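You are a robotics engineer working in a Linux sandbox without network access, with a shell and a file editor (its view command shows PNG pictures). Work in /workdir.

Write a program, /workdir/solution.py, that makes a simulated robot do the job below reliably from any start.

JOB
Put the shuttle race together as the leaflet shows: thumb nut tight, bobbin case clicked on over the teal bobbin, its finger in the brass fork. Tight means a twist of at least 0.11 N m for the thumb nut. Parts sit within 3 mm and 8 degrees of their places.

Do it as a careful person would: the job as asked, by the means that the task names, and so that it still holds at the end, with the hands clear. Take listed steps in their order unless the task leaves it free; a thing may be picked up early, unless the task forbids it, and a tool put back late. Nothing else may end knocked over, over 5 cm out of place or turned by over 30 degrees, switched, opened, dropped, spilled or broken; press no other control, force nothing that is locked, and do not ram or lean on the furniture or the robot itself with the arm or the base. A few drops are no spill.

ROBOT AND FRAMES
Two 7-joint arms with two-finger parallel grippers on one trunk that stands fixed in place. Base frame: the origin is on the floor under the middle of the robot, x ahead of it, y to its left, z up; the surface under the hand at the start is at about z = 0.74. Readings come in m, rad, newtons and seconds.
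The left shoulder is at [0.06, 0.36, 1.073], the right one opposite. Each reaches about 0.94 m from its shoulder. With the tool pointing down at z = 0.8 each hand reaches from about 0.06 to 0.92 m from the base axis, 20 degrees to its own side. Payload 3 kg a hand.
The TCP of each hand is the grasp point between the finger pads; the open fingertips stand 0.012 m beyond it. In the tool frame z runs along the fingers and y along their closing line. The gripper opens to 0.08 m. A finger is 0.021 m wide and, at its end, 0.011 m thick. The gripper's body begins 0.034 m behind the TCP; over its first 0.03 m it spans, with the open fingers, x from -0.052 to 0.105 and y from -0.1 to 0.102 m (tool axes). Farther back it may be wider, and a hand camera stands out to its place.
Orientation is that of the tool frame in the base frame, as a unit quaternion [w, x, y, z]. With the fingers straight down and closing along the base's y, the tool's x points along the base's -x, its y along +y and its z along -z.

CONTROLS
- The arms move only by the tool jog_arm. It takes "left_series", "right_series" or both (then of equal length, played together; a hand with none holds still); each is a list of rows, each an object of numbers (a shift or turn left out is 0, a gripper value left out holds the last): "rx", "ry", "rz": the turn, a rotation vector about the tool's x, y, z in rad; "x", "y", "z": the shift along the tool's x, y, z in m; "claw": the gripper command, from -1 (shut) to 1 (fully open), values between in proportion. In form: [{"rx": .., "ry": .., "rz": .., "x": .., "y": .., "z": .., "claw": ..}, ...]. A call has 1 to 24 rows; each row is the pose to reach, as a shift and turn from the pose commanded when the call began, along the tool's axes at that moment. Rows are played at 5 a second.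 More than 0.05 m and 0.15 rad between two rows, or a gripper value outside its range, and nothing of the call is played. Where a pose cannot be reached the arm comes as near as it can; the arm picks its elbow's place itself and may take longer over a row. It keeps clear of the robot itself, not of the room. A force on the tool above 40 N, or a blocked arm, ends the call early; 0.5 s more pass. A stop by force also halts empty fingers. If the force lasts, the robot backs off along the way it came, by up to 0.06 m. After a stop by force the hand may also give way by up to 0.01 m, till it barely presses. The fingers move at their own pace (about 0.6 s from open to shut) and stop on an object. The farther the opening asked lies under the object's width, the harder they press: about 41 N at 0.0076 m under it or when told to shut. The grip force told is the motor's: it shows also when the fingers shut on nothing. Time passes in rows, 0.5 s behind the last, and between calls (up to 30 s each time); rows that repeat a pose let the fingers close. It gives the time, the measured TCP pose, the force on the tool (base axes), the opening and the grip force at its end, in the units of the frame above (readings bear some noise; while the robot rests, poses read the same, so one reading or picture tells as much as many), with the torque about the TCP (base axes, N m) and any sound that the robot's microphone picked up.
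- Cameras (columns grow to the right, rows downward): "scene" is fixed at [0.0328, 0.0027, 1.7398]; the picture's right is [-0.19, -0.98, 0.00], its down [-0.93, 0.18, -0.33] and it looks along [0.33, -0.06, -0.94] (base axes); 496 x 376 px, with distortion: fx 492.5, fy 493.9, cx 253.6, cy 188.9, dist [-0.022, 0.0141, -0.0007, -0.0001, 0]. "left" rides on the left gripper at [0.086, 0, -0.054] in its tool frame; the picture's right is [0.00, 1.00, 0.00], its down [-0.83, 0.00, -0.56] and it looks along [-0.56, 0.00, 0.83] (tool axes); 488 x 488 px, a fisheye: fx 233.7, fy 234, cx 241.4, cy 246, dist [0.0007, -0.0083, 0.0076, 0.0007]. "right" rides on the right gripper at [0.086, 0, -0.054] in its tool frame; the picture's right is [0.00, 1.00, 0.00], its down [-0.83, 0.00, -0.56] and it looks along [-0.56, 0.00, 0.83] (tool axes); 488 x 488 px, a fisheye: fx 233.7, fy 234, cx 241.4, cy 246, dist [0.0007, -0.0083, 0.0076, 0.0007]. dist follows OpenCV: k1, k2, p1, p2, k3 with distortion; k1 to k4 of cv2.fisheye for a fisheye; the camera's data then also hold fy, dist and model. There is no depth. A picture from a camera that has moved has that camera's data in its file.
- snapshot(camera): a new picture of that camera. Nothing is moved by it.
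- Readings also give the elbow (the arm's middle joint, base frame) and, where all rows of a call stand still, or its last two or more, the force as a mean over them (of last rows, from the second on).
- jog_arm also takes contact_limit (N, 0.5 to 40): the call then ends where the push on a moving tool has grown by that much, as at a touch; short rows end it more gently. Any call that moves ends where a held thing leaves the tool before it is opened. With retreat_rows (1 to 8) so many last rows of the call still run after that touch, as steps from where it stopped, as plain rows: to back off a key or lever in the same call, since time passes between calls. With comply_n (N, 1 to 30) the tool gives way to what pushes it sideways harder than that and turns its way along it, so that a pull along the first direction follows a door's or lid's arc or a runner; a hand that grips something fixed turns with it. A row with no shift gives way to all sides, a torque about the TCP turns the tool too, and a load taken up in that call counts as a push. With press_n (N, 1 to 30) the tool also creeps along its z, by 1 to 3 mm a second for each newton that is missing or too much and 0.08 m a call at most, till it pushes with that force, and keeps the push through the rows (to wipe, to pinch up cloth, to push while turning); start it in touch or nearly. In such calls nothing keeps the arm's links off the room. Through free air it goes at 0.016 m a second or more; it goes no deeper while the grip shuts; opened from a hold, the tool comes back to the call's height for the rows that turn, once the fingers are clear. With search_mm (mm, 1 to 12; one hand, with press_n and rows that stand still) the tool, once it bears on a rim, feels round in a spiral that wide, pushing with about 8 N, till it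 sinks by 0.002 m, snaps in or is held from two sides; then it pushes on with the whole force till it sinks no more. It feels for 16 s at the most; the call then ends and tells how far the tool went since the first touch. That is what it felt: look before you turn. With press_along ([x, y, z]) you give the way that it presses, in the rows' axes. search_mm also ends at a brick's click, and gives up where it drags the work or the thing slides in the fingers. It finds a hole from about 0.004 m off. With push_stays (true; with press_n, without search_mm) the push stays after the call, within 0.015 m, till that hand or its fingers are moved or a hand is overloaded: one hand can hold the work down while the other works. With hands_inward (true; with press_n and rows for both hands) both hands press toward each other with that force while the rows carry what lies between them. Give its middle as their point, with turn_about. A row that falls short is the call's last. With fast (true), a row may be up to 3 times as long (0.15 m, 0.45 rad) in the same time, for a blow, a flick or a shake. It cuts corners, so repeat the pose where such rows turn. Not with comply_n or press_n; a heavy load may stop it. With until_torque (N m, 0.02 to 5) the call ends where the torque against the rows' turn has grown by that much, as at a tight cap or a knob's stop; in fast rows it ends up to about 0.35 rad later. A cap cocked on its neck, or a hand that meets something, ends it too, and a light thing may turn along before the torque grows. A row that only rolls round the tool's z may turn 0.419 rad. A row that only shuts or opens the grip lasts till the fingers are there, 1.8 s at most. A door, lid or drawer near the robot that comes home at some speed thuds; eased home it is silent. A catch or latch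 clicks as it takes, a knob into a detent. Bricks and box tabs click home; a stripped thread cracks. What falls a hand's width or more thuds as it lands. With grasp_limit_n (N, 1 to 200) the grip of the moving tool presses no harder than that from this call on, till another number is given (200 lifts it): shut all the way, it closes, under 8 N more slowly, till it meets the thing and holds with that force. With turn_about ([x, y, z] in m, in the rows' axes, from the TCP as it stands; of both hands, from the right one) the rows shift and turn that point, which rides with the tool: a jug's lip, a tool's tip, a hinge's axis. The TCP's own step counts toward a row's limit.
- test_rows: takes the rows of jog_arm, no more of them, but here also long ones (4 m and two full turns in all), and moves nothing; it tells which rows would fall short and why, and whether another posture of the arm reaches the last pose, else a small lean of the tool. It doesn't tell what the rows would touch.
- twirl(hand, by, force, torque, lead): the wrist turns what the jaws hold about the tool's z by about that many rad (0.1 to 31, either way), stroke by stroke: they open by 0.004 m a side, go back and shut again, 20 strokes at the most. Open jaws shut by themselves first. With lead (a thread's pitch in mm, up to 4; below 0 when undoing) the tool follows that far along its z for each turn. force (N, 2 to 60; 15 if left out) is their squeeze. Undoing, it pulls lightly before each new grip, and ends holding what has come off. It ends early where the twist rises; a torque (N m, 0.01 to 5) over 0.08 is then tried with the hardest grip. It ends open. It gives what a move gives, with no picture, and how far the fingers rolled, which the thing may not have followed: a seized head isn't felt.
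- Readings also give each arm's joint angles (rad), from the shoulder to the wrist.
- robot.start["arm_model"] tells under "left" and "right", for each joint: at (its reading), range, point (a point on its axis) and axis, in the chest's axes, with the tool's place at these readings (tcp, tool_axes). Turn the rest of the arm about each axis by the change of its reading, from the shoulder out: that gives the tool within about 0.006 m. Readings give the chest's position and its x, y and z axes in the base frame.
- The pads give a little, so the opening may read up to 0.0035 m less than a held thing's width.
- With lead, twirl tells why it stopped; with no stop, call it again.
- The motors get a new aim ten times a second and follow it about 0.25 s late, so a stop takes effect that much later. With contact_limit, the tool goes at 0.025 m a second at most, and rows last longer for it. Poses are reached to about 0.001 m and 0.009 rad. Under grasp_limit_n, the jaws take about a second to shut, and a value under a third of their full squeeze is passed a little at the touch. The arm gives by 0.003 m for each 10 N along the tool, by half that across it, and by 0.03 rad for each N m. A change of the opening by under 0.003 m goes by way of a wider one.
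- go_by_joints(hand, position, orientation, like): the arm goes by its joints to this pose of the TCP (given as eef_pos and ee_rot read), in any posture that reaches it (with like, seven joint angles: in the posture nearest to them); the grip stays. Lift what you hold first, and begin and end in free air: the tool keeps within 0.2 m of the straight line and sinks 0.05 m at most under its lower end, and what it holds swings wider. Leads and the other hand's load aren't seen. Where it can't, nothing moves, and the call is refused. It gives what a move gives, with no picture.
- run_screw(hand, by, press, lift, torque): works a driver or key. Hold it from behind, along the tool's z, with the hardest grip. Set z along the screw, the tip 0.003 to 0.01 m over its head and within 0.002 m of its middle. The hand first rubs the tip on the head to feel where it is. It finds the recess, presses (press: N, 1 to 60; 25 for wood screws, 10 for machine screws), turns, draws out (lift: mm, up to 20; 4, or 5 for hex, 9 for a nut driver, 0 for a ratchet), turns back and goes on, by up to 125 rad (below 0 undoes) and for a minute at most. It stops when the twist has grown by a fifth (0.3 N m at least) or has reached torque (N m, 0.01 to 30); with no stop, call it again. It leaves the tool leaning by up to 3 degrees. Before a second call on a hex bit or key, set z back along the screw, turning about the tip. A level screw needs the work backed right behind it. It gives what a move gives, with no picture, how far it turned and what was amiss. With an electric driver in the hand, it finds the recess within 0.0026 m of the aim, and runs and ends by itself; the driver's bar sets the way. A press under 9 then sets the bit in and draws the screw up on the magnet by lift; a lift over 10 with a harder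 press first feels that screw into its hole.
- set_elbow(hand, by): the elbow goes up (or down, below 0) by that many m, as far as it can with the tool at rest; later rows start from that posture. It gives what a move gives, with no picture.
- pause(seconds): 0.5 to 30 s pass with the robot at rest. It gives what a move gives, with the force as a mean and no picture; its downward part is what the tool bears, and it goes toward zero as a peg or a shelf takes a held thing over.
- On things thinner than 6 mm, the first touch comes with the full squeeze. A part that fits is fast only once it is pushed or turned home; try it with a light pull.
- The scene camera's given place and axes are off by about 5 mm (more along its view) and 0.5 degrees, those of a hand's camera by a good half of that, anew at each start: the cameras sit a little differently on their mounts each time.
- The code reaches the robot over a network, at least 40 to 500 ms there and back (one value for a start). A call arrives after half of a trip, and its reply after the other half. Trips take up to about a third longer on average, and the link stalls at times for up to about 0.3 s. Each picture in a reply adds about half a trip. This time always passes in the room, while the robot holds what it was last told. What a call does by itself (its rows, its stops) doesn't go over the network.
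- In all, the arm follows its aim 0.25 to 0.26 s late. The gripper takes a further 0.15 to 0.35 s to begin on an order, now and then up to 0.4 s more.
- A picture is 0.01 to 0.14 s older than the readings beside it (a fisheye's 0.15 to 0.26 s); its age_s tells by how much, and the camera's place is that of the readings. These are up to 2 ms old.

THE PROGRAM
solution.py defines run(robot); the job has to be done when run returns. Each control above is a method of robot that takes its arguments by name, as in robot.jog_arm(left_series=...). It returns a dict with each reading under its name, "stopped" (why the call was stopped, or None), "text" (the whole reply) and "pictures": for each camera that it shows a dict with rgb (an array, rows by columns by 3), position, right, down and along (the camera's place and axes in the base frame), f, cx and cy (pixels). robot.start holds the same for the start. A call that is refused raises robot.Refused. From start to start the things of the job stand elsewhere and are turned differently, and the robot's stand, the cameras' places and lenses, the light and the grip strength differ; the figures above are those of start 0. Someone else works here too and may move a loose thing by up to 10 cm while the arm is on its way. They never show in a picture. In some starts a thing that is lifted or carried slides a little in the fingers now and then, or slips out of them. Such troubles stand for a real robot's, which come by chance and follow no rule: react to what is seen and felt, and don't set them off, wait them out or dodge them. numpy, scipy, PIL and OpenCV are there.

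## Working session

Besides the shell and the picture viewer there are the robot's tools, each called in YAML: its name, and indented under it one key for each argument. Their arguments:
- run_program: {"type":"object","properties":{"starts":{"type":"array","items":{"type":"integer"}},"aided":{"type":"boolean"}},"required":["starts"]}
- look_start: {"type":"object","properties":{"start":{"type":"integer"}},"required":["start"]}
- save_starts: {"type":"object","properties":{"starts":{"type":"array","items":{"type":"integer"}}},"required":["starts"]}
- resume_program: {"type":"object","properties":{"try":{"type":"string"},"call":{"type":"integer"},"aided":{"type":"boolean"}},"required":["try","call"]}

Start 0 reads:
time_s: 0.0
left_eef_pos: [0.6106, 0.2901, 1.0726]
left_ee_rot: [0.0, 0.0, 1.0, 0.0]
left_wrist_force: [0.2, -0.2, -0.3]
left_torque: [-0.02, 0.01, 0.04]
left_gripper_width: 0.08
left_gripper_force: 0.1
left_joint angles: [0.058, 0.021, 0.07, 2.039, -0.002, 1.082, 0.129]
left_elbow: [0.1479, 0.3485, 1.3875]
right_eef_pos: [0.5169, -0.2537, 1.0495]
right_ee_rot: [0.0, -0.001, 1.0, 0.0]
right_wrist_force: [-0.3, 0.2, -0.1]
right_torque: [0.02, 0.01, -0.03]
right_gripper_width: 0.0798
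right_gripper_force: 0.1
right_joint angles: [0.106, -0.211, 0.119, 2.363, 0.03, 0.988, 0.204]
right_elbow: [0.0741, -0.3456, 1.3986]
chest position: [0.0, 0.0, 1.073]
chest axes: [[1.0, 0.0004, 0.0], [-0.0004, 1.0, 0.0], [0.0, 0.0, 1.0]]
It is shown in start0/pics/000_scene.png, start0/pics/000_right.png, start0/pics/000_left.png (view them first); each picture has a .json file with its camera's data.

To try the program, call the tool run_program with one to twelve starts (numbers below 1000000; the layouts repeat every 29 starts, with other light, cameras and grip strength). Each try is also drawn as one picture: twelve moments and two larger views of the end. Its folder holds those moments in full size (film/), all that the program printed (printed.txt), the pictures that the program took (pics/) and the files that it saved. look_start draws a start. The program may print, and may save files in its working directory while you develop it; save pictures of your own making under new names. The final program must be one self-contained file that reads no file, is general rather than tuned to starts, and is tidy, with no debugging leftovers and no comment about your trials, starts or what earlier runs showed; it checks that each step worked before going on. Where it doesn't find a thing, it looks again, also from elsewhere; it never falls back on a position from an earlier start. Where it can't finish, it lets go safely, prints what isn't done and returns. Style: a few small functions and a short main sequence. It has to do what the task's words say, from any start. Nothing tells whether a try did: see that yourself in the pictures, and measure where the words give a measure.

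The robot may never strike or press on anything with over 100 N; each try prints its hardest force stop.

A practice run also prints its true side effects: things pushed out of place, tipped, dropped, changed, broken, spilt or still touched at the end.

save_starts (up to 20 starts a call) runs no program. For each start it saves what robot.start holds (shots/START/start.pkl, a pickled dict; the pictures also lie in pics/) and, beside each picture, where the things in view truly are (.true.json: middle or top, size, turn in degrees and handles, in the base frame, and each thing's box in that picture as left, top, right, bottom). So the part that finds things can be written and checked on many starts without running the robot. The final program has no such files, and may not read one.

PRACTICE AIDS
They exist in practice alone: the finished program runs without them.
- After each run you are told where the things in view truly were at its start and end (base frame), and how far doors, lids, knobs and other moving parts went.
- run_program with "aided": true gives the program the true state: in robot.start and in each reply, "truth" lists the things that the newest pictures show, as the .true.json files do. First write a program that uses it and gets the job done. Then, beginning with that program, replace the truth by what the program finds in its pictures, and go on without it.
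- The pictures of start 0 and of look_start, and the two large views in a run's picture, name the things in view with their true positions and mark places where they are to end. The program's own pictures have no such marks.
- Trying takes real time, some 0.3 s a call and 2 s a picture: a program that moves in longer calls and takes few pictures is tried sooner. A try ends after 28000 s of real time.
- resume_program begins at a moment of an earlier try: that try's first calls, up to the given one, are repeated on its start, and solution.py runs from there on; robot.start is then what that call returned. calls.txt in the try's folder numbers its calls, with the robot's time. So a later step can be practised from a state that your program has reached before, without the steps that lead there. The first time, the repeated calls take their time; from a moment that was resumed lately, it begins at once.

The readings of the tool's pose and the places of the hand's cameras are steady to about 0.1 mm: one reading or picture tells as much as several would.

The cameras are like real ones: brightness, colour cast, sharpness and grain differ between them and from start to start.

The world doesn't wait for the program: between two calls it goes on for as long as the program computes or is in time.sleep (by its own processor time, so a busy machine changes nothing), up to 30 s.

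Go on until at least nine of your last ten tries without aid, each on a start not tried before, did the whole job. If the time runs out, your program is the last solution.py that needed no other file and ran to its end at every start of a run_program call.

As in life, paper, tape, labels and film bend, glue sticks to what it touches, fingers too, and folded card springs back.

```bash
cd /workdir; ls -laR . | head -50; for f in start0/pics/*.json; do echo $f; cat $f; echo; done; nproc; free -g; python3 -c "import cv2, scipy, numpy; print(cv2.__version__, scipy.__version__, numpy.__version__)"
```

```text
.:
total 16
drwxr-xr-x  4 agent agent 4096 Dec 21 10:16 .
drwxr-xr-x 22 root  root  4096 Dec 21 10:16 ..
drwxr-xr-x  2 agent agent 4096 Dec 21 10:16 pics
drwxr-xr-x  3 agent agent 4096 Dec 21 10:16 start0

./pics:
total 8
drwxr-xr-x 2 agent agent 4096 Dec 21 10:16 .
drwxr-xr-x 4 agent agent 4096 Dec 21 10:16 ..

./start0:
total 12
drwxr-xr-x 3 agent agent 4096 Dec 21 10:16 .
drwxr-xr-x 4 agent agent 4096 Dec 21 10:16 ..
drwxr-xr-x 2 agent agent 4096 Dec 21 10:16 pics

./start0/pics:
total 820
drwxr-xr-x 2 agent agent   4096 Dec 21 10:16 .
drwxr-xr-x 3 agent agent   4096 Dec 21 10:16 ..
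-rw-r--r-- 1 agent agent    266 Jan  1  1970 000_left.json
-rw-r--r-- 1 agent agent 272604 Jan  1  1970 000_left.png
-rw-r--r-- 1 agent agent    272 Jan  1  1970 000_right.json
-rw-r--r-- 1 agent agent 286094 Jan  1  1970 000_right.png
-rw-r--r-- 1 agent agent    277 Jan  1  1970 000_scene.json
-rw-r--r-- 1 agent agent 254488 Jan  1  1970 000_scene.png
start0/pics/000_left.json
{"position": [0.5248, 0.29, 1.1264], "right": [-0.0017, 1.0, 0.0], "down": [0.8267, 0.0013, 0.5626], "along": [0.5626, 0.0011, -0.8267], "f": 233.7, "cx": 241.4, "cy": 246.0, "fy": 234.0, "dist": [0.0007, -0.0083, 0.0076, 0.0007], "model": "fisheye", "age_s": 0.166}
start0/pics/000_right.json
{"position": [0.4293, -0.2537, 1.1039], "right": [-0.0016, 1.0, 0.0001], "down": [0.8265, 0.0013, 0.5629], "along": [0.5629, 0.0011, -0.8265], "f": 233.7, "cx": 241.4, "cy": 246.0, "fy": 234.0, "dist": [0.0007, -0.0083, 0.0076, 0.0007], "model": "fisheye", "age_s": 0.162}
start0/pics/000_scene.json
{"position": [0.0328, 0.0027, 1.7398], "right": [-0.1864, -0.9825, 0.0], "down": [-0.9266, 0.1758, -0.3325], "along": [0.3267, -0.062, -0.9431], "f": 492.5, "cx": 253.6, "cy": 188.9, "fy": 493.9, "dist": [-0.022, 0.0141, -0.0007, -0.0001, 0], "model": "radial", "age_s": 0.083}
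2
               total        used        free      shared  buff/cache   available
Mem:               3           0           3           0           0           3
Swap:              0           0           0
4.12.0 1.16.1 2.3.5
```

View /workdir/start0/pics/000_scene.png

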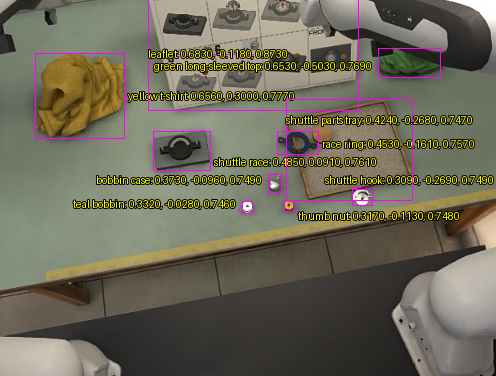

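View /workdir/start0/pics/000_right.png

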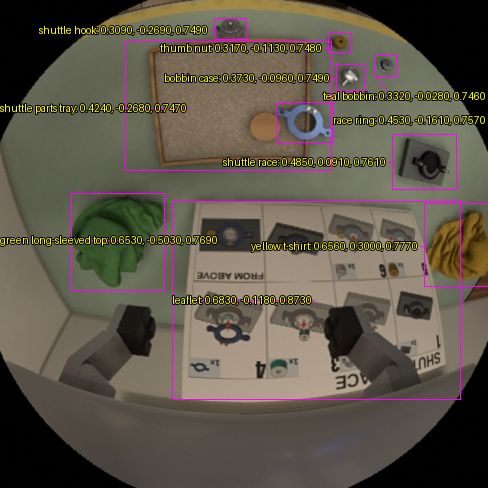

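View /workdir/start0/pics/000_left.png

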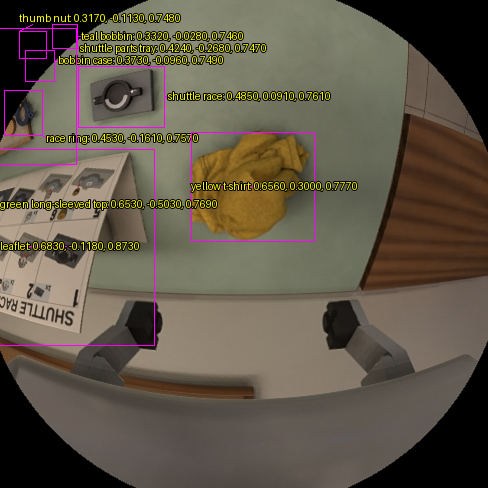

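save_starts:
  starts: [0,1,2,3,4,5,6,7,8,9,10,11,12,13,14,15,16,17,18,19]

```text
shots/0: start.pkl, pics/000_scene.true.json, pics/000_right.true.json, pics/000_left.true.json
shots/1: start.pkl, pics/000_scene.true.json, pics/000_right.true.json, pics/000_left.true.json
shots/2: start.pkl, pics/000_scene.true.json, pics/000_right.true.json, pics/000_left.true.json
shots/3: start.pkl, pics/000_scene.true.json, pics/000_right.true.json, pics/000_left.true.json
shots/4: start.pkl, pics/000_scene.true.json, pics/000_right.true.json, pics/000_left.true.json
shots/5: start.pkl, pics/000_scene.true.json, pics/000_right.true.json, pics/000_left.true.json
shots/6: start.pkl, pics/000_scene.true.json, pics/000_right.true.json, pics/000_left.true.json
shots/7: start.pkl, pics/000_scene.true.json, pics/000_right.true.json, pics/000_left.true.json
shots/8: start.pkl, pics/000_scene.true.json, pics/000_right.true.json, pics/000_left.true.json
shots/9: start.pkl, pics/000_scene.true.json, pics/000_right.true.json, pics/000_left.true.json
shots/10: start.pkl, pics/000_scene.true.json, pics/000_right.true.json, pics/000_left.true.json
shots/11: start.pkl, pics/000_scene.true.json, pics/000_right.true.json, pics/000_left.true.json
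shots/12: start.pkl, pics/000_scene.true.json, pics/000_right.true.json, pics/000_left.true.json
shots/13: start.pkl, pics/000_scene.true.json, pics/000_right.true.json, pics/000_left.true.json
shots/14: start.pkl, pics/000_scene.true.json, pics/000_right.true.json, pics/000_left.true.json
shots/15: start.pkl, pics/000_scene.true.json, pics/000_right.true.json, pics/000_left.true.json
shots/16: start.pkl, pics/000_scene.true.json, pics/000_right.true.json, pics/000_left.true.json
shots/17: start.pkl, pics/000_scene.true.json, pics/000_right.true.json, pics/000_left.true.json
shots/18: start.pkl, pics/000_scene.true.json, pics/000_right.true.json, pics/000_left.true.json
shots/19: start.pkl, pics/000_scene.true.json, pics/000_right.true.json, pics/000_left.true.json
```

look_start:
  start: 1

```text
time_s: 0.0
left_eef_pos: [0.5607, 0.0032, 0.9905]
left_ee_rot: [0.0, 0.0, 1.0, 0.0]
left_wrist_force: [0.1, -0.6, 0.2]
left_torque: [0.0, -0.05, -0.02]
left_gripper_width: 0.08
left_gripper_force: 0.0
left_joint angles: [0.548, 0.281, 0.077, 1.913, -0.026, 0.949, 0.637]
left_elbow: [0.1993, 0.2697, 1.3543]
right_eef_pos: [0.4745, -0.4286, 1.078]
right_ee_rot: [0.0, 0.0, 1.0, 0.0]
right_wrist_force: [0.8, 0.3, -0.4]
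right_torque: [0.04, 0.0, 0.0]
right_gripper_width: 0.08
right_gripper_force: 0.1
right_joint angles: [-0.171, -0.393, 0.007, 2.463, 0.003, 1.072, -0.166]
right_elbow: [0.0174, -0.3511, 1.3974]
chest position: [-0.0, -0.0, 1.0728]
chest axes: [[1.0, 0.0, 0.0], [0.0, 1.0, 0.0], [0.0, 0.0, 1.0]]
pictures: runs/002_start1/pics/000_scene.png, runs/002_start1/pics/000_right.png, runs/002_start1/pics/000_left.png
```

```bash
cd /workdir; ls shots/0 shots/0/pics; cat shots/0/pics/000_scene.true.json; echo; python3 -c "
import pickle
d=pickle.load(open('shots/0/start.pkl','rb'))
for k,v in d.items():
    if k=='pictures':
        for c,p in v.items(): print(c,{a:(b if a!='rgb' else b.shape) for a,b in p.items()})
    else: print(k,repr(v))
"
```

```text
shots/0:
pics
start.pkl

shots/0/pics:
000_left.json
000_left.png
000_left.true.json
000_right.json
000_right.png
000_right.true.json
000_scene.json
000_scene.png
000_scene.true.json
{"time_s": 0.0, "things": [{"name": "shuttle race", "centre": [0.485, 0.091, 0.761], "size": [0.116, 0.072, 0.043], "yaw": 89.0, "tilt": 0, "foot_top_z": [0.74, 0.783], "box": [153, 131, 210, 170]}, {"name": "shuttle hook", "centre": [0.309, -0.269, 0.749], "size": [0.042, 0.035, 0.018], "yaw": -90.0, "tilt": 0, "foot_top_z": [0.74, 0.758], "box": [352, 189, 372, 205]}, {"name": "teal bobbin", "centre": [0.332, -0.028, 0.746], "size": [0.02, 0.019, 0.012], "yaw": 93.0, "tilt": 0, "foot_top_z": [0.74, 0.751], "box": [242, 201, 252, 213]}, {"name": "race ring", "centre": [0.453, -0.161, 0.757], "size": [0.088, 0.054, 0.013], "yaw": 71.0, "tilt": 7, "foot_top_z": [0.745, 0.77], "box": [277, 131, 318, 154]}, {"name": "thumb nut", "centre": [0.317, -0.113, 0.748], "size": [0.02, 0.02, 0.016], "yaw": -129.0, "tilt": 0, "foot_top_z": [0.74, 0.756], "box":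 [284, 200, 294, 211]}, {"name": "bobbin case", "centre": [0.373, -0.096, 0.749], "size": [0.025, 0.036, 0.018], "yaw": -127.0, "tilt": 0, "foot_top_z": [0.74, 0.758], "box": [268, 174, 281, 192]}, {"name": "yellow t-shirt", "centre": [0.656, 0.3, 0.777], "corners": [[0.611, 0.215, 0.744], [0.726, 0.195, 0.745], [0.734, 0.321, 0.748], [0.603, 0.405, 0.745]], "top_z": 0.864, "box": [35, 53, 124, 138]}, {"name": "leaflet", "centre": [0.683, -0.118, 0.873], "size": [0.42, 0.193, 0.265], "yaw": -90.0, "tilt": 0, "foot_top_z": [0.74, 1.005], "box": [148, -5, 358, 110]}, {"name": "shuttle parts tray", "centre": [0.424, -0.268, 0.747], "size": [0.23, 0.19, 0.015], "yaw": -88.0, "tilt": 0, "foot_top_z": [0.74, 0.755], "box": [286, 99, 412, 200]}, {"name": "green long-sleeved top", "centre": [0.653, -0.503, 0.769], "corners": [[0.572, -0.486, 0.754], [0.695, -0.615, 0.75], [0.747, -0.519, 0.776], [0.617, -0.385, 0.775]], "top_z": 0.842, "box": [378, 48, 440, 77]}]}
stopped None
text 'time_s: 0.0\nleft_eef_pos: [0.6106, 0.2901, 1.0726]\nleft_ee_rot: [0.0, 0.0, 1.0, 0.0]\nleft_wrist_force: [0.2, -0.2, -0.3]\nleft_torque: [-0.02, 0.01, 0.04]\nleft_gripper_width: 0.08\nleft_gripper_force: 0.1\nleft_joint angles: [0.058, 0.021, 0.07, 2.039, -0.002, 1.082, 0.129]\nleft_elbow: [0.1479, 0.3485, 1.3875]\nright_eef_pos: [0.5169, -0.2537, 1.0495]\nright_ee_rot: [0.0, -0.001, 1.0, 0.0]\nright_wrist_force: [-0.3, 0.2, -0.1]\nright_torque: [0.02, 0.01, -0.03]\nright_gripper_width: 0.0798\nright_gripper_force: 0.1\nright_joint angles: [0.106, -0.211, 0.119, 2.363, 0.03, 0.988, 0.204]\nright_elbow: [0.0741, -0.3456, 1.3986]\nchest position: [0.0, 0.0, 1.073]\nchest axes: [[1.0, 0.0004, 0.0], [-0.0004, 1.0, 0.0], [0.0, 0.0, 1.0]]'
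time_s 0.0
left_eef_pos [0.6106, 0.2901, 1.0726]
left_ee_rot [0.0, 0.0, 1.0, 0.0]
left_wrist_force [0.2, -0.2, -0.3]
left_torque [-0.02, 0.01, 0.04]
left_gripper_width 0.08
left_gripper_force 0.1
left_joint angles [0.058, 0.021, 0.07, 2.039, -0.002, 1.082, 0.129]
left_elbow [0.1479, 0.3485, 1.3875]
right_eef_pos [0.5169, -0.2537, 1.0495]
right_ee_rot [0.0, -0.001, 1.0, 0.0]
right_wrist_force [-0.3, 0.2, -0.1]
right_torque [0.02, 0.01, -0.03]
right_gripper_width 0.0798
right_gripper_force 0.1
right_joint angles [0.106, -0.211, 0.119, 2.363, 0.03, 0.988, 0.204]
right_elbow [0.0741, -0.3456, 1.3986]
chest position [0.0, 0.0, 1.073]
chest axes [[1.0, 0.0004, 0.0], [-0.0004, 1.0, 0.0], [0.0, 0.0, 1.0]]
scene {'position': array([0.0328, 0.0027, 1.7398]), 'right': array([-0.1864, -0.9825,  0.    ]), 'down': array([-0.9266,  0.1758, -0.3325]), 'along': array([ 0.3267, -0.062 , -0.9431]), 'f': 492.5, 'cx': 253.6, 'cy': 188.9, 'fy': 493.9, 'dist': array([-0.022 ,  0.0141, -0.0007, -0.0001,  0.    ]), 'model': 'radial', 'age_s': 0.083, 'rgb': (376, 496, 3)}
right {'position': array([ 0.4293, -0.2537,  1.1039]), 'right': array([-1.6e-03,  1.0e+00,  1.0e-04]), 'down': array([0.8265, 0.0013, 0.5629]), 'along': array([ 0.5629,  0.0011, -0.8265]), 'f': 233.7, 'cx': 241.4, 'cy': 246.0, 'fy': 234.0, 'dist': array([ 0.0007, -0.0083,  0.0076,  0.0007]), 'model': 'fisheye', 'age_s': 0.162, 'rgb': (488, 488, 3)}
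left {'position': array([0.5248, 0.29  , 1.1264]), 'right': array([-0.0017,  1.    ,  0.    ]), 'down': array([0.8267, 0.0013, 0.5626]), 'along': array([ 0.5626,  0.0011, -0.8267]), 'f': 233.7, 'cx': 241.4, 'cy': 246.0, 'fy': 234.0, 'dist': array([ 0.0007, -0.0083,  0.0076,  0.0007]), 'model': 'fisheye', 'age_s': 0.166, 'rgb': (488, 488, 3)}
arm_model {'left': {'at': [0.05725, 0.02147, 0.06981, 2.03837, -0.00175, 1.08176, 0.12828], 'range': [[-2.86234, 2.86234], [-1.72788, 1.72788], [-2.86234, 2.86234], [0.10472, 3.03687], [-2.86234, 2.86234], [-0.57596, 3.12414], [-3.64774, 2.07694]], 'point': [[0.06, 0.36, 0.0], [0.06, 0.36, 0.0], [0.0668, 0.3596, 0.3159], [0.1486, 0.3491, 0.3142], [0.5233, 0.3011, 0.2066], [0.5233, 0.3011, 0.2066], [0.6106, 0.2899, 0.0996]], 'axis': [[0.0, 0.0, -1.0], [0.0573, 0.9984, 0.0], [-0.0215, 0.0012, -0.9998], [0.1268, 0.9919, -0.0015], [-0.8756, 0.1126, 0.4698], [0.1276, 0.9918, 0.0], [0.0, 0.0, 1.0]], 'slides': [False, False, False, False, False, False, False], 'tcp': [0.6106, 0.2899, -0.0004], 'tool_axes': [[-1.0, -0.0004, 0.0], [-0.0004, 1.0, 0.0], [0.0, 0.0, -1.0]]}, 'right': {'at': [0.10577, -0.21136, 0.11851, 2.3637, 0.02967, 0.98803, 0.2049], 'range': [[-2.86234, 2.86234], [-1.72788, 1.72788], [-2.86234, 2.86234], [0.10472, 3.03687], [-2.86234, 2.86234], [-0.57596, 3.12414], [-3.64774, 2.07694]], 'point': [[0.06, -0.36, 0.0], [0.06, -0.36, 0.0], [-0.0059, -0.367, 0.309], [0.0727, -0.3488, 0.3262], [0.4305, -0.2718, 0.1836], [0.4305, -0.2718, 0.1836], [0.5167, -0.2539, 0.0766]], 'axis': [[0.0, 0.0, 1.0], [-0.1056, 0.9944, 0.0], [-0.2085, -0.0221, 0.9778], [-0.2198, 0.9752, -0.0248], [0.8174, 0.1702, -0.5504], [-0.2039, 0.979, -0.0001], [0.0, -0.0001, -1.0]], 'slides': [False, False, False, False, False, False, False], 'tcp': [0.5167, -0.2539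, -0.0234], 'tool_axes': [[-1.0, -0.0005, 0.0], [-0.0005, 1.0, -0.0001], [0.0, -0.0001, -1.0]]}}
```

save_starts:
  starts: [20,21,22,23,24,25,26,27,28]

```text
shots/20: start.pkl, pics/000_scene.true.json, pics/000_right.true.json, pics/000_left.true.json
shots/21: start.pkl, pics/000_scene.true.json, pics/000_right.true.json, pics/000_left.true.json
shots/22: start.pkl, pics/000_scene.true.json, pics/000_right.true.json, pics/000_left.true.json
shots/23: start.pkl, pics/000_scene.true.json, pics/000_right.true.json, pics/000_left.true.json
shots/24: start.pkl, pics/000_scene.true.json, pics/000_right.true.json, pics/000_left.true.json
shots/25: start.pkl, pics/000_scene.true.json, pics/000_right.true.json, pics/000_left.true.json
shots/26: start.pkl, pics/000_scene.true.json, pics/000_right.true.json, pics/000_left.true.json
shots/27: start.pkl, pics/000_scene.true.json, pics/000_right.true.json, pics/000_left.true.json
shots/28: start.pkl, pics/000_scene.true.json, pics/000_right.true.json, pics/000_left.true.json
```

View /workdir/runs/002_start1/pics/000_scene.png

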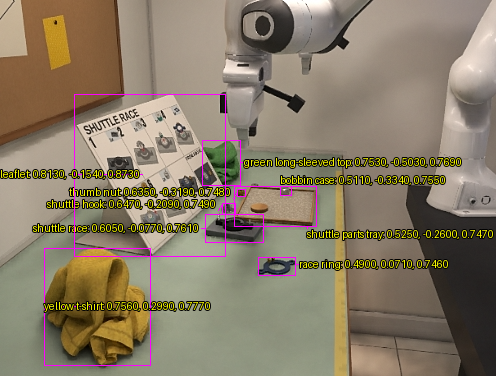

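```bash
cd /workdir; mkdir -p dev view; cat > dev/sheet.py <<'E'
import pickle, json, numpy as np, cv2
for cam in ['scene']:
  for part in range(3):
    ims=[]
    for s in range(part*12,min(29,part*12+12)):
        d=pickle.load(open(f'shots/{s}/start.pkl','rb'))
        im=d[cam]['rgb'][:,:,::-1].copy()
        im=cv2.resize(im,(496,376))
        cv2.putText(im,str(s),(5,25),0,0.9,(0,0,255),2)
        ims.append(im)
    while len(ims)%4: ims.append(np.zeros_like(ims[0]))
    cv2.imwrite(f'view/{cam}{part}.png',np.vstack([np.hstack(ims[i:i+4]) for i in range(0,len(ims),4)]))
for s in range(29):
    d=pickle.load(open(f'shots/{s}/start.pkl','rb'))
    T={}
    for c in ['scene','left','right']:
        try:
            for t in json.load(open(f'shots/{s}/pics/000_{c}.true.json'))['things']: T[t['name']]=t
        except Exception as e: print(e)
    print(s,'cam',d['scene']['position'],d['scene']['rgb'].shape,d['scene']['f'],'L',d['left_eef_pos'],'R',d['right_eef_pos'], d['left']['rgb'].shape,d['left']['f'],d['left']['model'], d['chest position'])
    for n,t in sorted(T.items()):
        if 'corners' in t: continue
        print('    ',n,t['centre'],t['size'],t['yaw'],t['tilt'],t['foot_top_z'])
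E
python3 dev/sheet.py > dev/layouts.txt; grep cam dev/layouts.txt; sed -n 1,45p dev/layouts.txt
```

```text
Traceback (most recent call last):
  File "/workdir/dev/sheet.py", line 7, in <module>
    im=d[cam]['rgb'][:,:,::-1].copy()
       ~^^^^^
KeyError: 'scene'
```

View /workdir/view/scene0.png

```text
The path /workdir/view/scene0.png does not exist. Please provide a valid path.
```

```bash
cd /workdir; python3 - <<'E'
import pickle
for s in range(4):
    d=pickle.load(open(f'shots/{s}/start.pkl','rb'))
    print(d.keys(), d.get('pictures',{}).keys())
E
ls shots/*/pics | head -40
```

```text
dict_keys(['stopped', 'text', 'time_s', 'left_eef_pos', 'left_ee_rot', 'left_wrist_force', 'left_torque', 'left_gripper_width', 'left_gripper_force', 'left_joint angles', 'left_elbow', 'right_eef_pos', 'right_ee_rot', 'right_wrist_force', 'right_torque', 'right_gripper_width', 'right_gripper_force', 'right_joint angles', 'right_elbow', 'chest position', 'chest axes', 'pictures', 'arm_model']) dict_keys(['scene', 'right', 'left'])
dict_keys(['stopped', 'text', 'time_s', 'left_eef_pos', 'left_ee_rot', 'left_wrist_force', 'left_torque', 'left_gripper_width', 'left_gripper_force', 'left_joint angles', 'left_elbow', 'right_eef_pos', 'right_ee_rot', 'right_wrist_force', 'right_torque', 'right_gripper_width', 'right_gripper_force', 'right_joint angles', 'right_elbow', 'chest position', 'chest axes', 'pictures', 'arm_model']) dict_keys(['scene', 'right', 'left'])
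dict_keys(['stopped', 'text', 'time_s', 'left_eef_pos', 'left_ee_rot', 'left_wrist_force', 'left_torque', 'left_gripper_width', 'left_gripper_force', 'left_joint angles', 'left_elbow', 'right_eef_pos', 'right_ee_rot', 'right_wrist_force', 'right_torque', 'right_gripper_width', 'right_gripper_force', 'right_joint angles', 'right_elbow', 'chest position', 'chest axes', 'pictures', 'arm_model']) dict_keys(['scene', 'right', 'left'])
dict_keys(['stopped', 'text', 'time_s', 'left_eef_pos', 'left_ee_rot', 'left_wrist_force', 'left_torque', 'left_gripper_width', 'left_gripper_force', 'left_joint angles', 'left_elbow', 'right_eef_pos', 'right_ee_rot', 'right_wrist_force', 'right_torque', 'right_gripper_width', 'right_gripper_force', 'right_joint angles', 'right_elbow', 'chest position', 'chest axes', 'pictures', 'arm_model']) dict_keys(['scene', 'right', 'left'])
shots/0/pics:
000_left.json
000_left.png
000_left.true.json
000_right.json
000_right.png
000_right.true.json
000_scene.json
000_scene.png
000_scene.true.json

shots/1/pics:
000_left.json
000_left.png
000_left.true.json
000_right.json
000_right.png
000_right.true.json
000_scene.json
000_scene.png
000_scene.true.json

shots/10/pics:
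000_left.json
000_left.png
000_left.true.json
000_right.json
000_right.png
000_right.true.json
000_scene.json
000_scene.png
000_scene.true.json

shots/11/pics:
000_left.json
000_left.png
000_left.true.json
000_right.json
000_right.png
000_right.true.json
```

```bash
cd /workdir; sed -i "s/d\[cam\]/d['pictures'][cam]/; s/d\['scene'\]/d['pictures']['scene']/g; s/d\['left'\]/d['pictures']['left']/g" dev/sheet.py; python3 dev/sheet.py > dev/layouts.txt; grep cam dev/layouts.txt; sed -n 1,45p dev/layouts.txt
```

```text
0 cam [0.0328 0.0027 1.7398] (376, 496, 3) 492.5 L [0.6106, 0.2901, 1.0726] R [0.5169, -0.2537, 1.0495] (488, 488, 3) 233.7 fisheye [0.0, 0.0, 1.073]
1 cam [0.3986 0.9343 1.2195] (376, 496, 3) 492.5 L [0.5607, 0.0032, 0.9905] R [0.4745, -0.4286, 1.078] (488, 488, 3) 233.7 fisheye [-0.0, -0.0, 1.0728]
2 cam [-0.0222  0.8515  1.3857] (376, 496, 3) 492.5 L [0.5215, 0.2271, 1.0498] R [0.574, -0.2276, 1.0904] (488, 488, 3) 233.7 fisheye [0.0002, -0.0001, 1.0729]
3 cam [ 0.2456 -0.0484  1.752 ] (376, 496, 3) 445.5 L [0.5875, 0.2501, 1.0222] R [0.54, -0.2807, 1.0061] (488, 488, 3) 233.7 fisheye [0.0, -0.0001, 1.073]
4 cam [0.0733 0.8436 1.2532] (376, 496, 3) 492.5 L [0.4476, 0.5135, 1.0612] R [0.5442, -0.0021, 1.0085] (488, 488, 3) 233.7 fisheye [-0.0001, 0.0001, 1.073]
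5 cam [0.2821 0.7309 1.1544] (376, 496, 3) 456.0 L [0.6045, 0.2339, 1.0108] R [0.5712, -0.267, 1.0173] (488, 488, 3) 233.7 fisheye [-0.0002, -0.0001, 1.073]
6 cam [0.0508 0.567  1.1924] (376, 496, 3) 492.5 L [0.4792, 0.2032, 1.0721] R [0.5876, -0.224, 1.0317] (488, 488, 3) 233.7 fisheye [0.0001, 0.0, 1.0729]
7 cam [0.1889 0.8332 1.1047] (376, 496, 3) 492.3 L [0.4839, 0.2659, 1.0039] R [0.5641, -0.1423, 1.0546] (488, 488, 3) 233.7 fisheye [0.0002, -0.0001, 1.0731]
8 cam [0.2342 0.6655 1.0411] (376, 496, 3) 465.2 L [0.5452, 0.1441, 1.0893] R [0.4721, -0.2842, 1.0124] (488, 488, 3) 233.7 fisheye [0.0001, -0.0001, 1.073]
9 cam [-0.0984  0.7508  1.1063] (376, 496, 3) 492.5 L [0.4372, 0.4572, 1.0053] R [0.6444, -0.0449, 1.0356] (488, 488, 3) 233.7 fisheye [-0.0, 0.0001, 1.073]
10 cam [ 0.0949 -0.6426  1.4417] (376, 496, 3) 478.3 L [0.5073, 0.1805, 1.0248] R [0.4796, -0.2554, 1.0894] (488, 488, 3) 233.7 fisheye [-0.0002, 0.0001, 1.0731]
11 cam [0.3103 0.8283 1.1144] (376, 496, 3) 424.2 L [0.5951, 0.3411, 1.0393] R [0.6479, -0.1974, 1.0117] (488, 488, 3) 233.7 fisheye [0.0, -0.0001, 1.0731]
12 cam [0.1262 0.7196 1.0786] (376, 496, 3) 447.4 L [0.5274, 0.2986, 1.0041] R [0.5911, -0.2385, 0.9855] (488, 488, 3) 233.7 fisheye [0.0001, 0.0001, 1.0731]
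13 cam [0.1868 0.6217 1.0651] (376, 496, 3) 492.5 L [0.5779, 0.1551, 1.0834] R [0.6229, -0.3054, 1.0926] (488, 488, 3) 233.7 fisheye [-0.0, -0.0, 1.073]
14 cam [ 0.0694 -0.0438  1.745 ] (376, 496, 3) 492.5 L [0.4155, 0.5312, 1.0932] R [0.6024, 0.0393, 1.0185] (488, 488, 3) 233.7 fisheye [-0.0001, -0.0002, 1.0731]
15 cam [0.095  0.6987 1.1607] (376, 496, 3) 492.5 L [0.5241, 0.3636, 1.0617] R [0.6477, -0.1197, 0.991] (488, 488, 3) 233.7 fisheye [0.0001, -0.0, 1.0728]
16 cam [0.2159 0.722  1.1747] (376, 496, 3) 492.5 L [0.5889, 0.2771, 1.0439] R [0.6698, -0.1704, 1.0565] (488, 488, 3) 233.7 fisheye [-0.0, 0.0, 1.0729]
17 cam [0.192  0.8842 1.238 ] (376, 496, 3) 492.5 L [0.4553, 0.4041, 1.0859] R [0.4068, -0.0536, 1.0836] (488, 488, 3) 233.7 fisheye [0.0, -0.0001, 1.0729]
18 cam [0.1995 0.643  1.0494] (376, 496, 3) 451.9 L [0.6266, 0.1592, 1.0723] R [0.4676, -0.3046, 0.991] (488, 488, 3) 233.7 fisheye [-0.0001, -0.0, 1.073]
19 cam [0.0995 0.6953 1.0785] (376, 496, 3) 492.5 L [0.6545, 0.1919, 1.0356] R [0.5814, -0.3334, 1.0004] (488, 488, 3) 233.7 fisheye [0.0001, 0.0001, 1.0731]
20 cam [0.1416 0.6756 1.2558] (376, 496, 3) 492.5 L [0.5807, 0.1746, 0.9862] R [0.4993, -0.2853, 1.0606] (488, 488, 3) 233.7 fisheye [0.0, 0.0001, 1.0732]
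21 cam [0.1292 0.6638 1.1578] (376, 496, 3) 492.5 L [0.5677, 0.3318, 1.0311] R [0.6403, -0.1774, 1.0405] (488, 488, 3) 233.7 fisheye [0.0, 0.0, 1.073]
22 cam [-0.0966  1.0255  1.1889] (376, 496, 3) 492.5 L [0.6211, 0.2008, 1.0575] R [0.4493, -0.2511, 1.0789] (488, 488, 3) 233.7 fisheye [0.0002, -0.0001, 1.073]
23 cam [0.1593 0.0203 1.7279] (376, 496, 3) 492.5 L [0.466, 0.2452, 1.075] R [0.6059, -0.318, 1.0713] (488, 488, 3) 233.7 fisheye [0.0001, -0.0002, 1.073]
24 cam [ 0.0483 -0.6691  1.2719] (376, 496, 3) 482.0 L [0.5672, 0.2713, 0.9911] R [0.5178, -0.1826, 1.0197] (488, 488, 3) 233.7 fisheye [-0.0, 0.0001, 1.0729]
25 cam [0.1753 0.7277 1.1846] (376, 496, 3) 445.0 L [0.5638, 0.2598, 1.0438] R [0.5035, -0.1281, 0.9979] (488, 488, 3) 233.7 fisheye [-0.0002, 0.0001, 1.0731]
26 cam [0.3712 0.6851 1.138 ] (376, 496, 3) 465.5 L [0.5133, 0.1468, 1.0707] R [0.4405, -0.2667, 1.0356] (488, 488, 3) 233.7 fisheye [-0.0002, 0.0, 1.0729]
27 cam [0.1017 0.7901 1.2447] (376, 496, 3) 492.5 L [0.5188, 0.384, 0.9853] R [0.4085, -0.0408, 1.0798] (488, 488, 3) 233.7 fisheye [0.0001, -0.0001, 1.0732]
28 cam [0.0561 0.9395 1.1446] (376, 496, 3) 492.5 L [0.4337, 0.5377, 1.0828] R [0.4795, 0.074, 1.0454] (488, 488, 3) 233.7 fisheye [0.0, -0.0003, 1.0731]
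0 cam [0.0328 0.0027 1.7398] (376, 496, 3) 492.5 L [0.6106, 0.2901, 1.0726] R [0.5169, -0.2537, 1.0495] (488, 488, 3) 233.7 fisheye [0.0, 0.0, 1.073]
     bobbin case [0.373, -0.096, 0.749] [0.025, 0.036, 0.018] -127.0 0 [0.74, 0.758]
     leaflet [0.683, -0.118, 0.873] [0.42, 0.193, 0.265] -90.0 0 [0.74, 1.005]
     race ring [0.453, -0.161, 0.757] [0.088, 0.054, 0.013] 71.0 7 [0.745, 0.77]
     shuttle hook [0.309, -0.269, 0.749] [0.042, 0.035, 0.018] -90.0 0 [0.74, 0.758]
     shuttle parts tray [0.424, -0.268, 0.747] [0.23, 0.19, 0.015] -88.0 0 [0.74, 0.755]
     shuttle race [0.485, 0.091, 0.761] [0.116, 0.072, 0.043] 89.0 0 [0.74, 0.783]
     teal bobbin [0.332, -0.028, 0.746] [0.02, 0.019, 0.012] 93.0 0 [0.74, 0.751]
     thumb nut [0.317, -0.113, 0.748] [0.02, 0.02, 0.016] -129.0 0 [0.74, 0.756]
1 cam [0.3986 0.9343 1.2195] (376, 496, 3) 492.5 L [0.5607, 0.0032, 0.9905] R [0.4745, -0.4286, 1.078] (488, 488, 3) 233.7 fisheye [-0.0, -0.0, 1.0728]
     bobbin case [0.511, -0.334, 0.755] [0.025, 0.036, 0.018] 46.0 0 [0.746, 0.764]
     leaflet [0.813, -0.154, 0.873] [0.42, 0.193, 0.265] -99.0 0 [0.74, 1.005]
     race ring [0.49, 0.071, 0.746] [0.088, 0.054, 0.013] -139.0 0 [0.74, 0.753]
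     shuttle hook [0.647, -0.209, 0.749] [0.042, 0.035, 0.018] -94.0 0 [0.74, 0.757]
     shuttle parts tray [0.525, -0.26, 0.747] [0.23, 0.19, 0.015] -90.0 0 [0.74, 0.755]
     shuttle race [0.605, -0.077, 0.761] [0.116, 0.072, 0.043] -8.0 0 [0.74, 0.783]
     teal bobbin [0.606, -0.385, 0.746] [0.02, 0.019, 0.012] -108.0 0 [0.74, 0.751]
     thumb nut [0.635, -0.319, 0.748] [0.02, 0.02, 0.016] -35.0 0 [0.74, 0.756]
2 cam [-0.0222  0.8515  1.3857] (376, 496, 3) 492.5 L [0.5215, 0.2271, 1.0498] R [0.574, -0.2276, 1.0904] (488, 488, 3) 233.7 fisheye [0.0002, -0.0001, 1.0729]
     bobbin case [0.516, -0.344, 0.749] [0.025, 0.036, 0.018] 176.0 0 [0.74, 0.758]
     leaflet [0.806, -0.072, 0.873] [0.42, 0.193, 0.265] -92.0 0 [0.74, 1.005]
     race ring [0.468, 0.131, 0.746] [0.088, 0.054, 0.013] -88.0 0 [0.74, 0.753]
     shuttle hook [0.629, 0.013, 0.749] [0.042, 0.035, 0.018] -20.0 0 [0.74, 0.757]
     shuttle parts tray [0.48, -0.204, 0.747] [0.23, 0.19, 0.015] -89.0 0 [0.74, 0.755]
     shuttle race [0.481, 0.012, 0.761] [0.116, 0.072, 0.043] 160.0 0 [0.74, 0.783]
     teal bobbin [0.65, -0.106, 0.746] [0.02, 0.019, 0.012] 116.0 0 [0.74, 0.751]
     thumb nut [0.534, 0.12, 0.748] [0.02, 0.02, 0.016] 28.0 0 [0.74, 0.756]
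3 cam [ 0.2456 -0.0484  1.752 ] (376, 496, 3) 445.5 L [0.5875, 0.2501, 1.0222] R [0.54, -0.2807, 1.0061] (488, 488, 3) 233.7 fisheye [0.0, -0.0001, 1.073]
     bobbin case [0.669, -0.352, 0.749] [0.025, 0.036, 0.018] -171.0 0 [0.74, 0.758]
     leaflet [0.817, -0.069, 0.873] [0.42, 0.193, 0.265] -83.0 0 [0.74, 1.005]
     race ring [0.614, -0.208, 0.755] [0.088, 0.054, 0.013] -104.0 19 [0.736, 0.774]
     shuttle hook [0.493, -0.248, 0.755] [0.042, 0.035, 0.018] 127.0 0 [0.746, 0.763]
     shuttle parts tray [0.515, -0.274, 0.747] [0.23, 0.19, 0.015] -85.0 0 [0.74, 0.755]
     shuttle race [0.457, -0.014, 0.761] [0.116, 0.072, 0.043] 140.0 0 [0.74, 0.783]
     teal bobbin [0.627, -0.11, 0.746] [0.02, 0.019, 0.012] 4.0 0 [0.74, 0.751]
     thumb nut [0.581, -0.002, 0.748] [0.02, 0.02, 0.016] 7.0 0 [0.74, 0.756]
4 cam [0.0733 0.8436 1.2532] (376, 496, 3) 492.5 L [0.4476, 0.5135, 1.0612] R [0.5442, -0.0021, 1.0085] (488, 488, 3) 233.7 fisheye [-0.0001, 0.0001, 1.073]
     bobbin case [0.592, 0.092, 0.749] [0.025, 0.036, 0.018] -14.0 0 [0.74, 0.758]
     leaflet [0.766, 0.082, 0.873] [0.42, 0.193, 0.265] -81.0 0 [0.74, 1.005]
     race ring [0.524, 0.004, 0.759] [0.088, 0.054, 0.013] 166.0 7 [0.746, 0.772]
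     shuttle hook [0.395, -0.196, 0.749] [0.042, 0.035, 0.018] -32.0 0 [0.74, 0.757]
     shuttle parts tray [0.44, -0.04, 0.747] [0.23, 0.19, 0.015] -92.0 0 [0.74, 0.755]
     shuttle race [0.468, 0.323, 0.761] [0.116, 0.072, 0.043] 174.0 0 [0.74, 0.783]
     teal bobbin [0.421, 0.135, 0.746] [0.02, 0.019, 0.012] 168.0 0 [0.74, 0.751]
     thumb nut [0.507, 0.135, 0.748] [0.02, 0.02, 0.016] 0.0 0 [0.74, 0.756]
```

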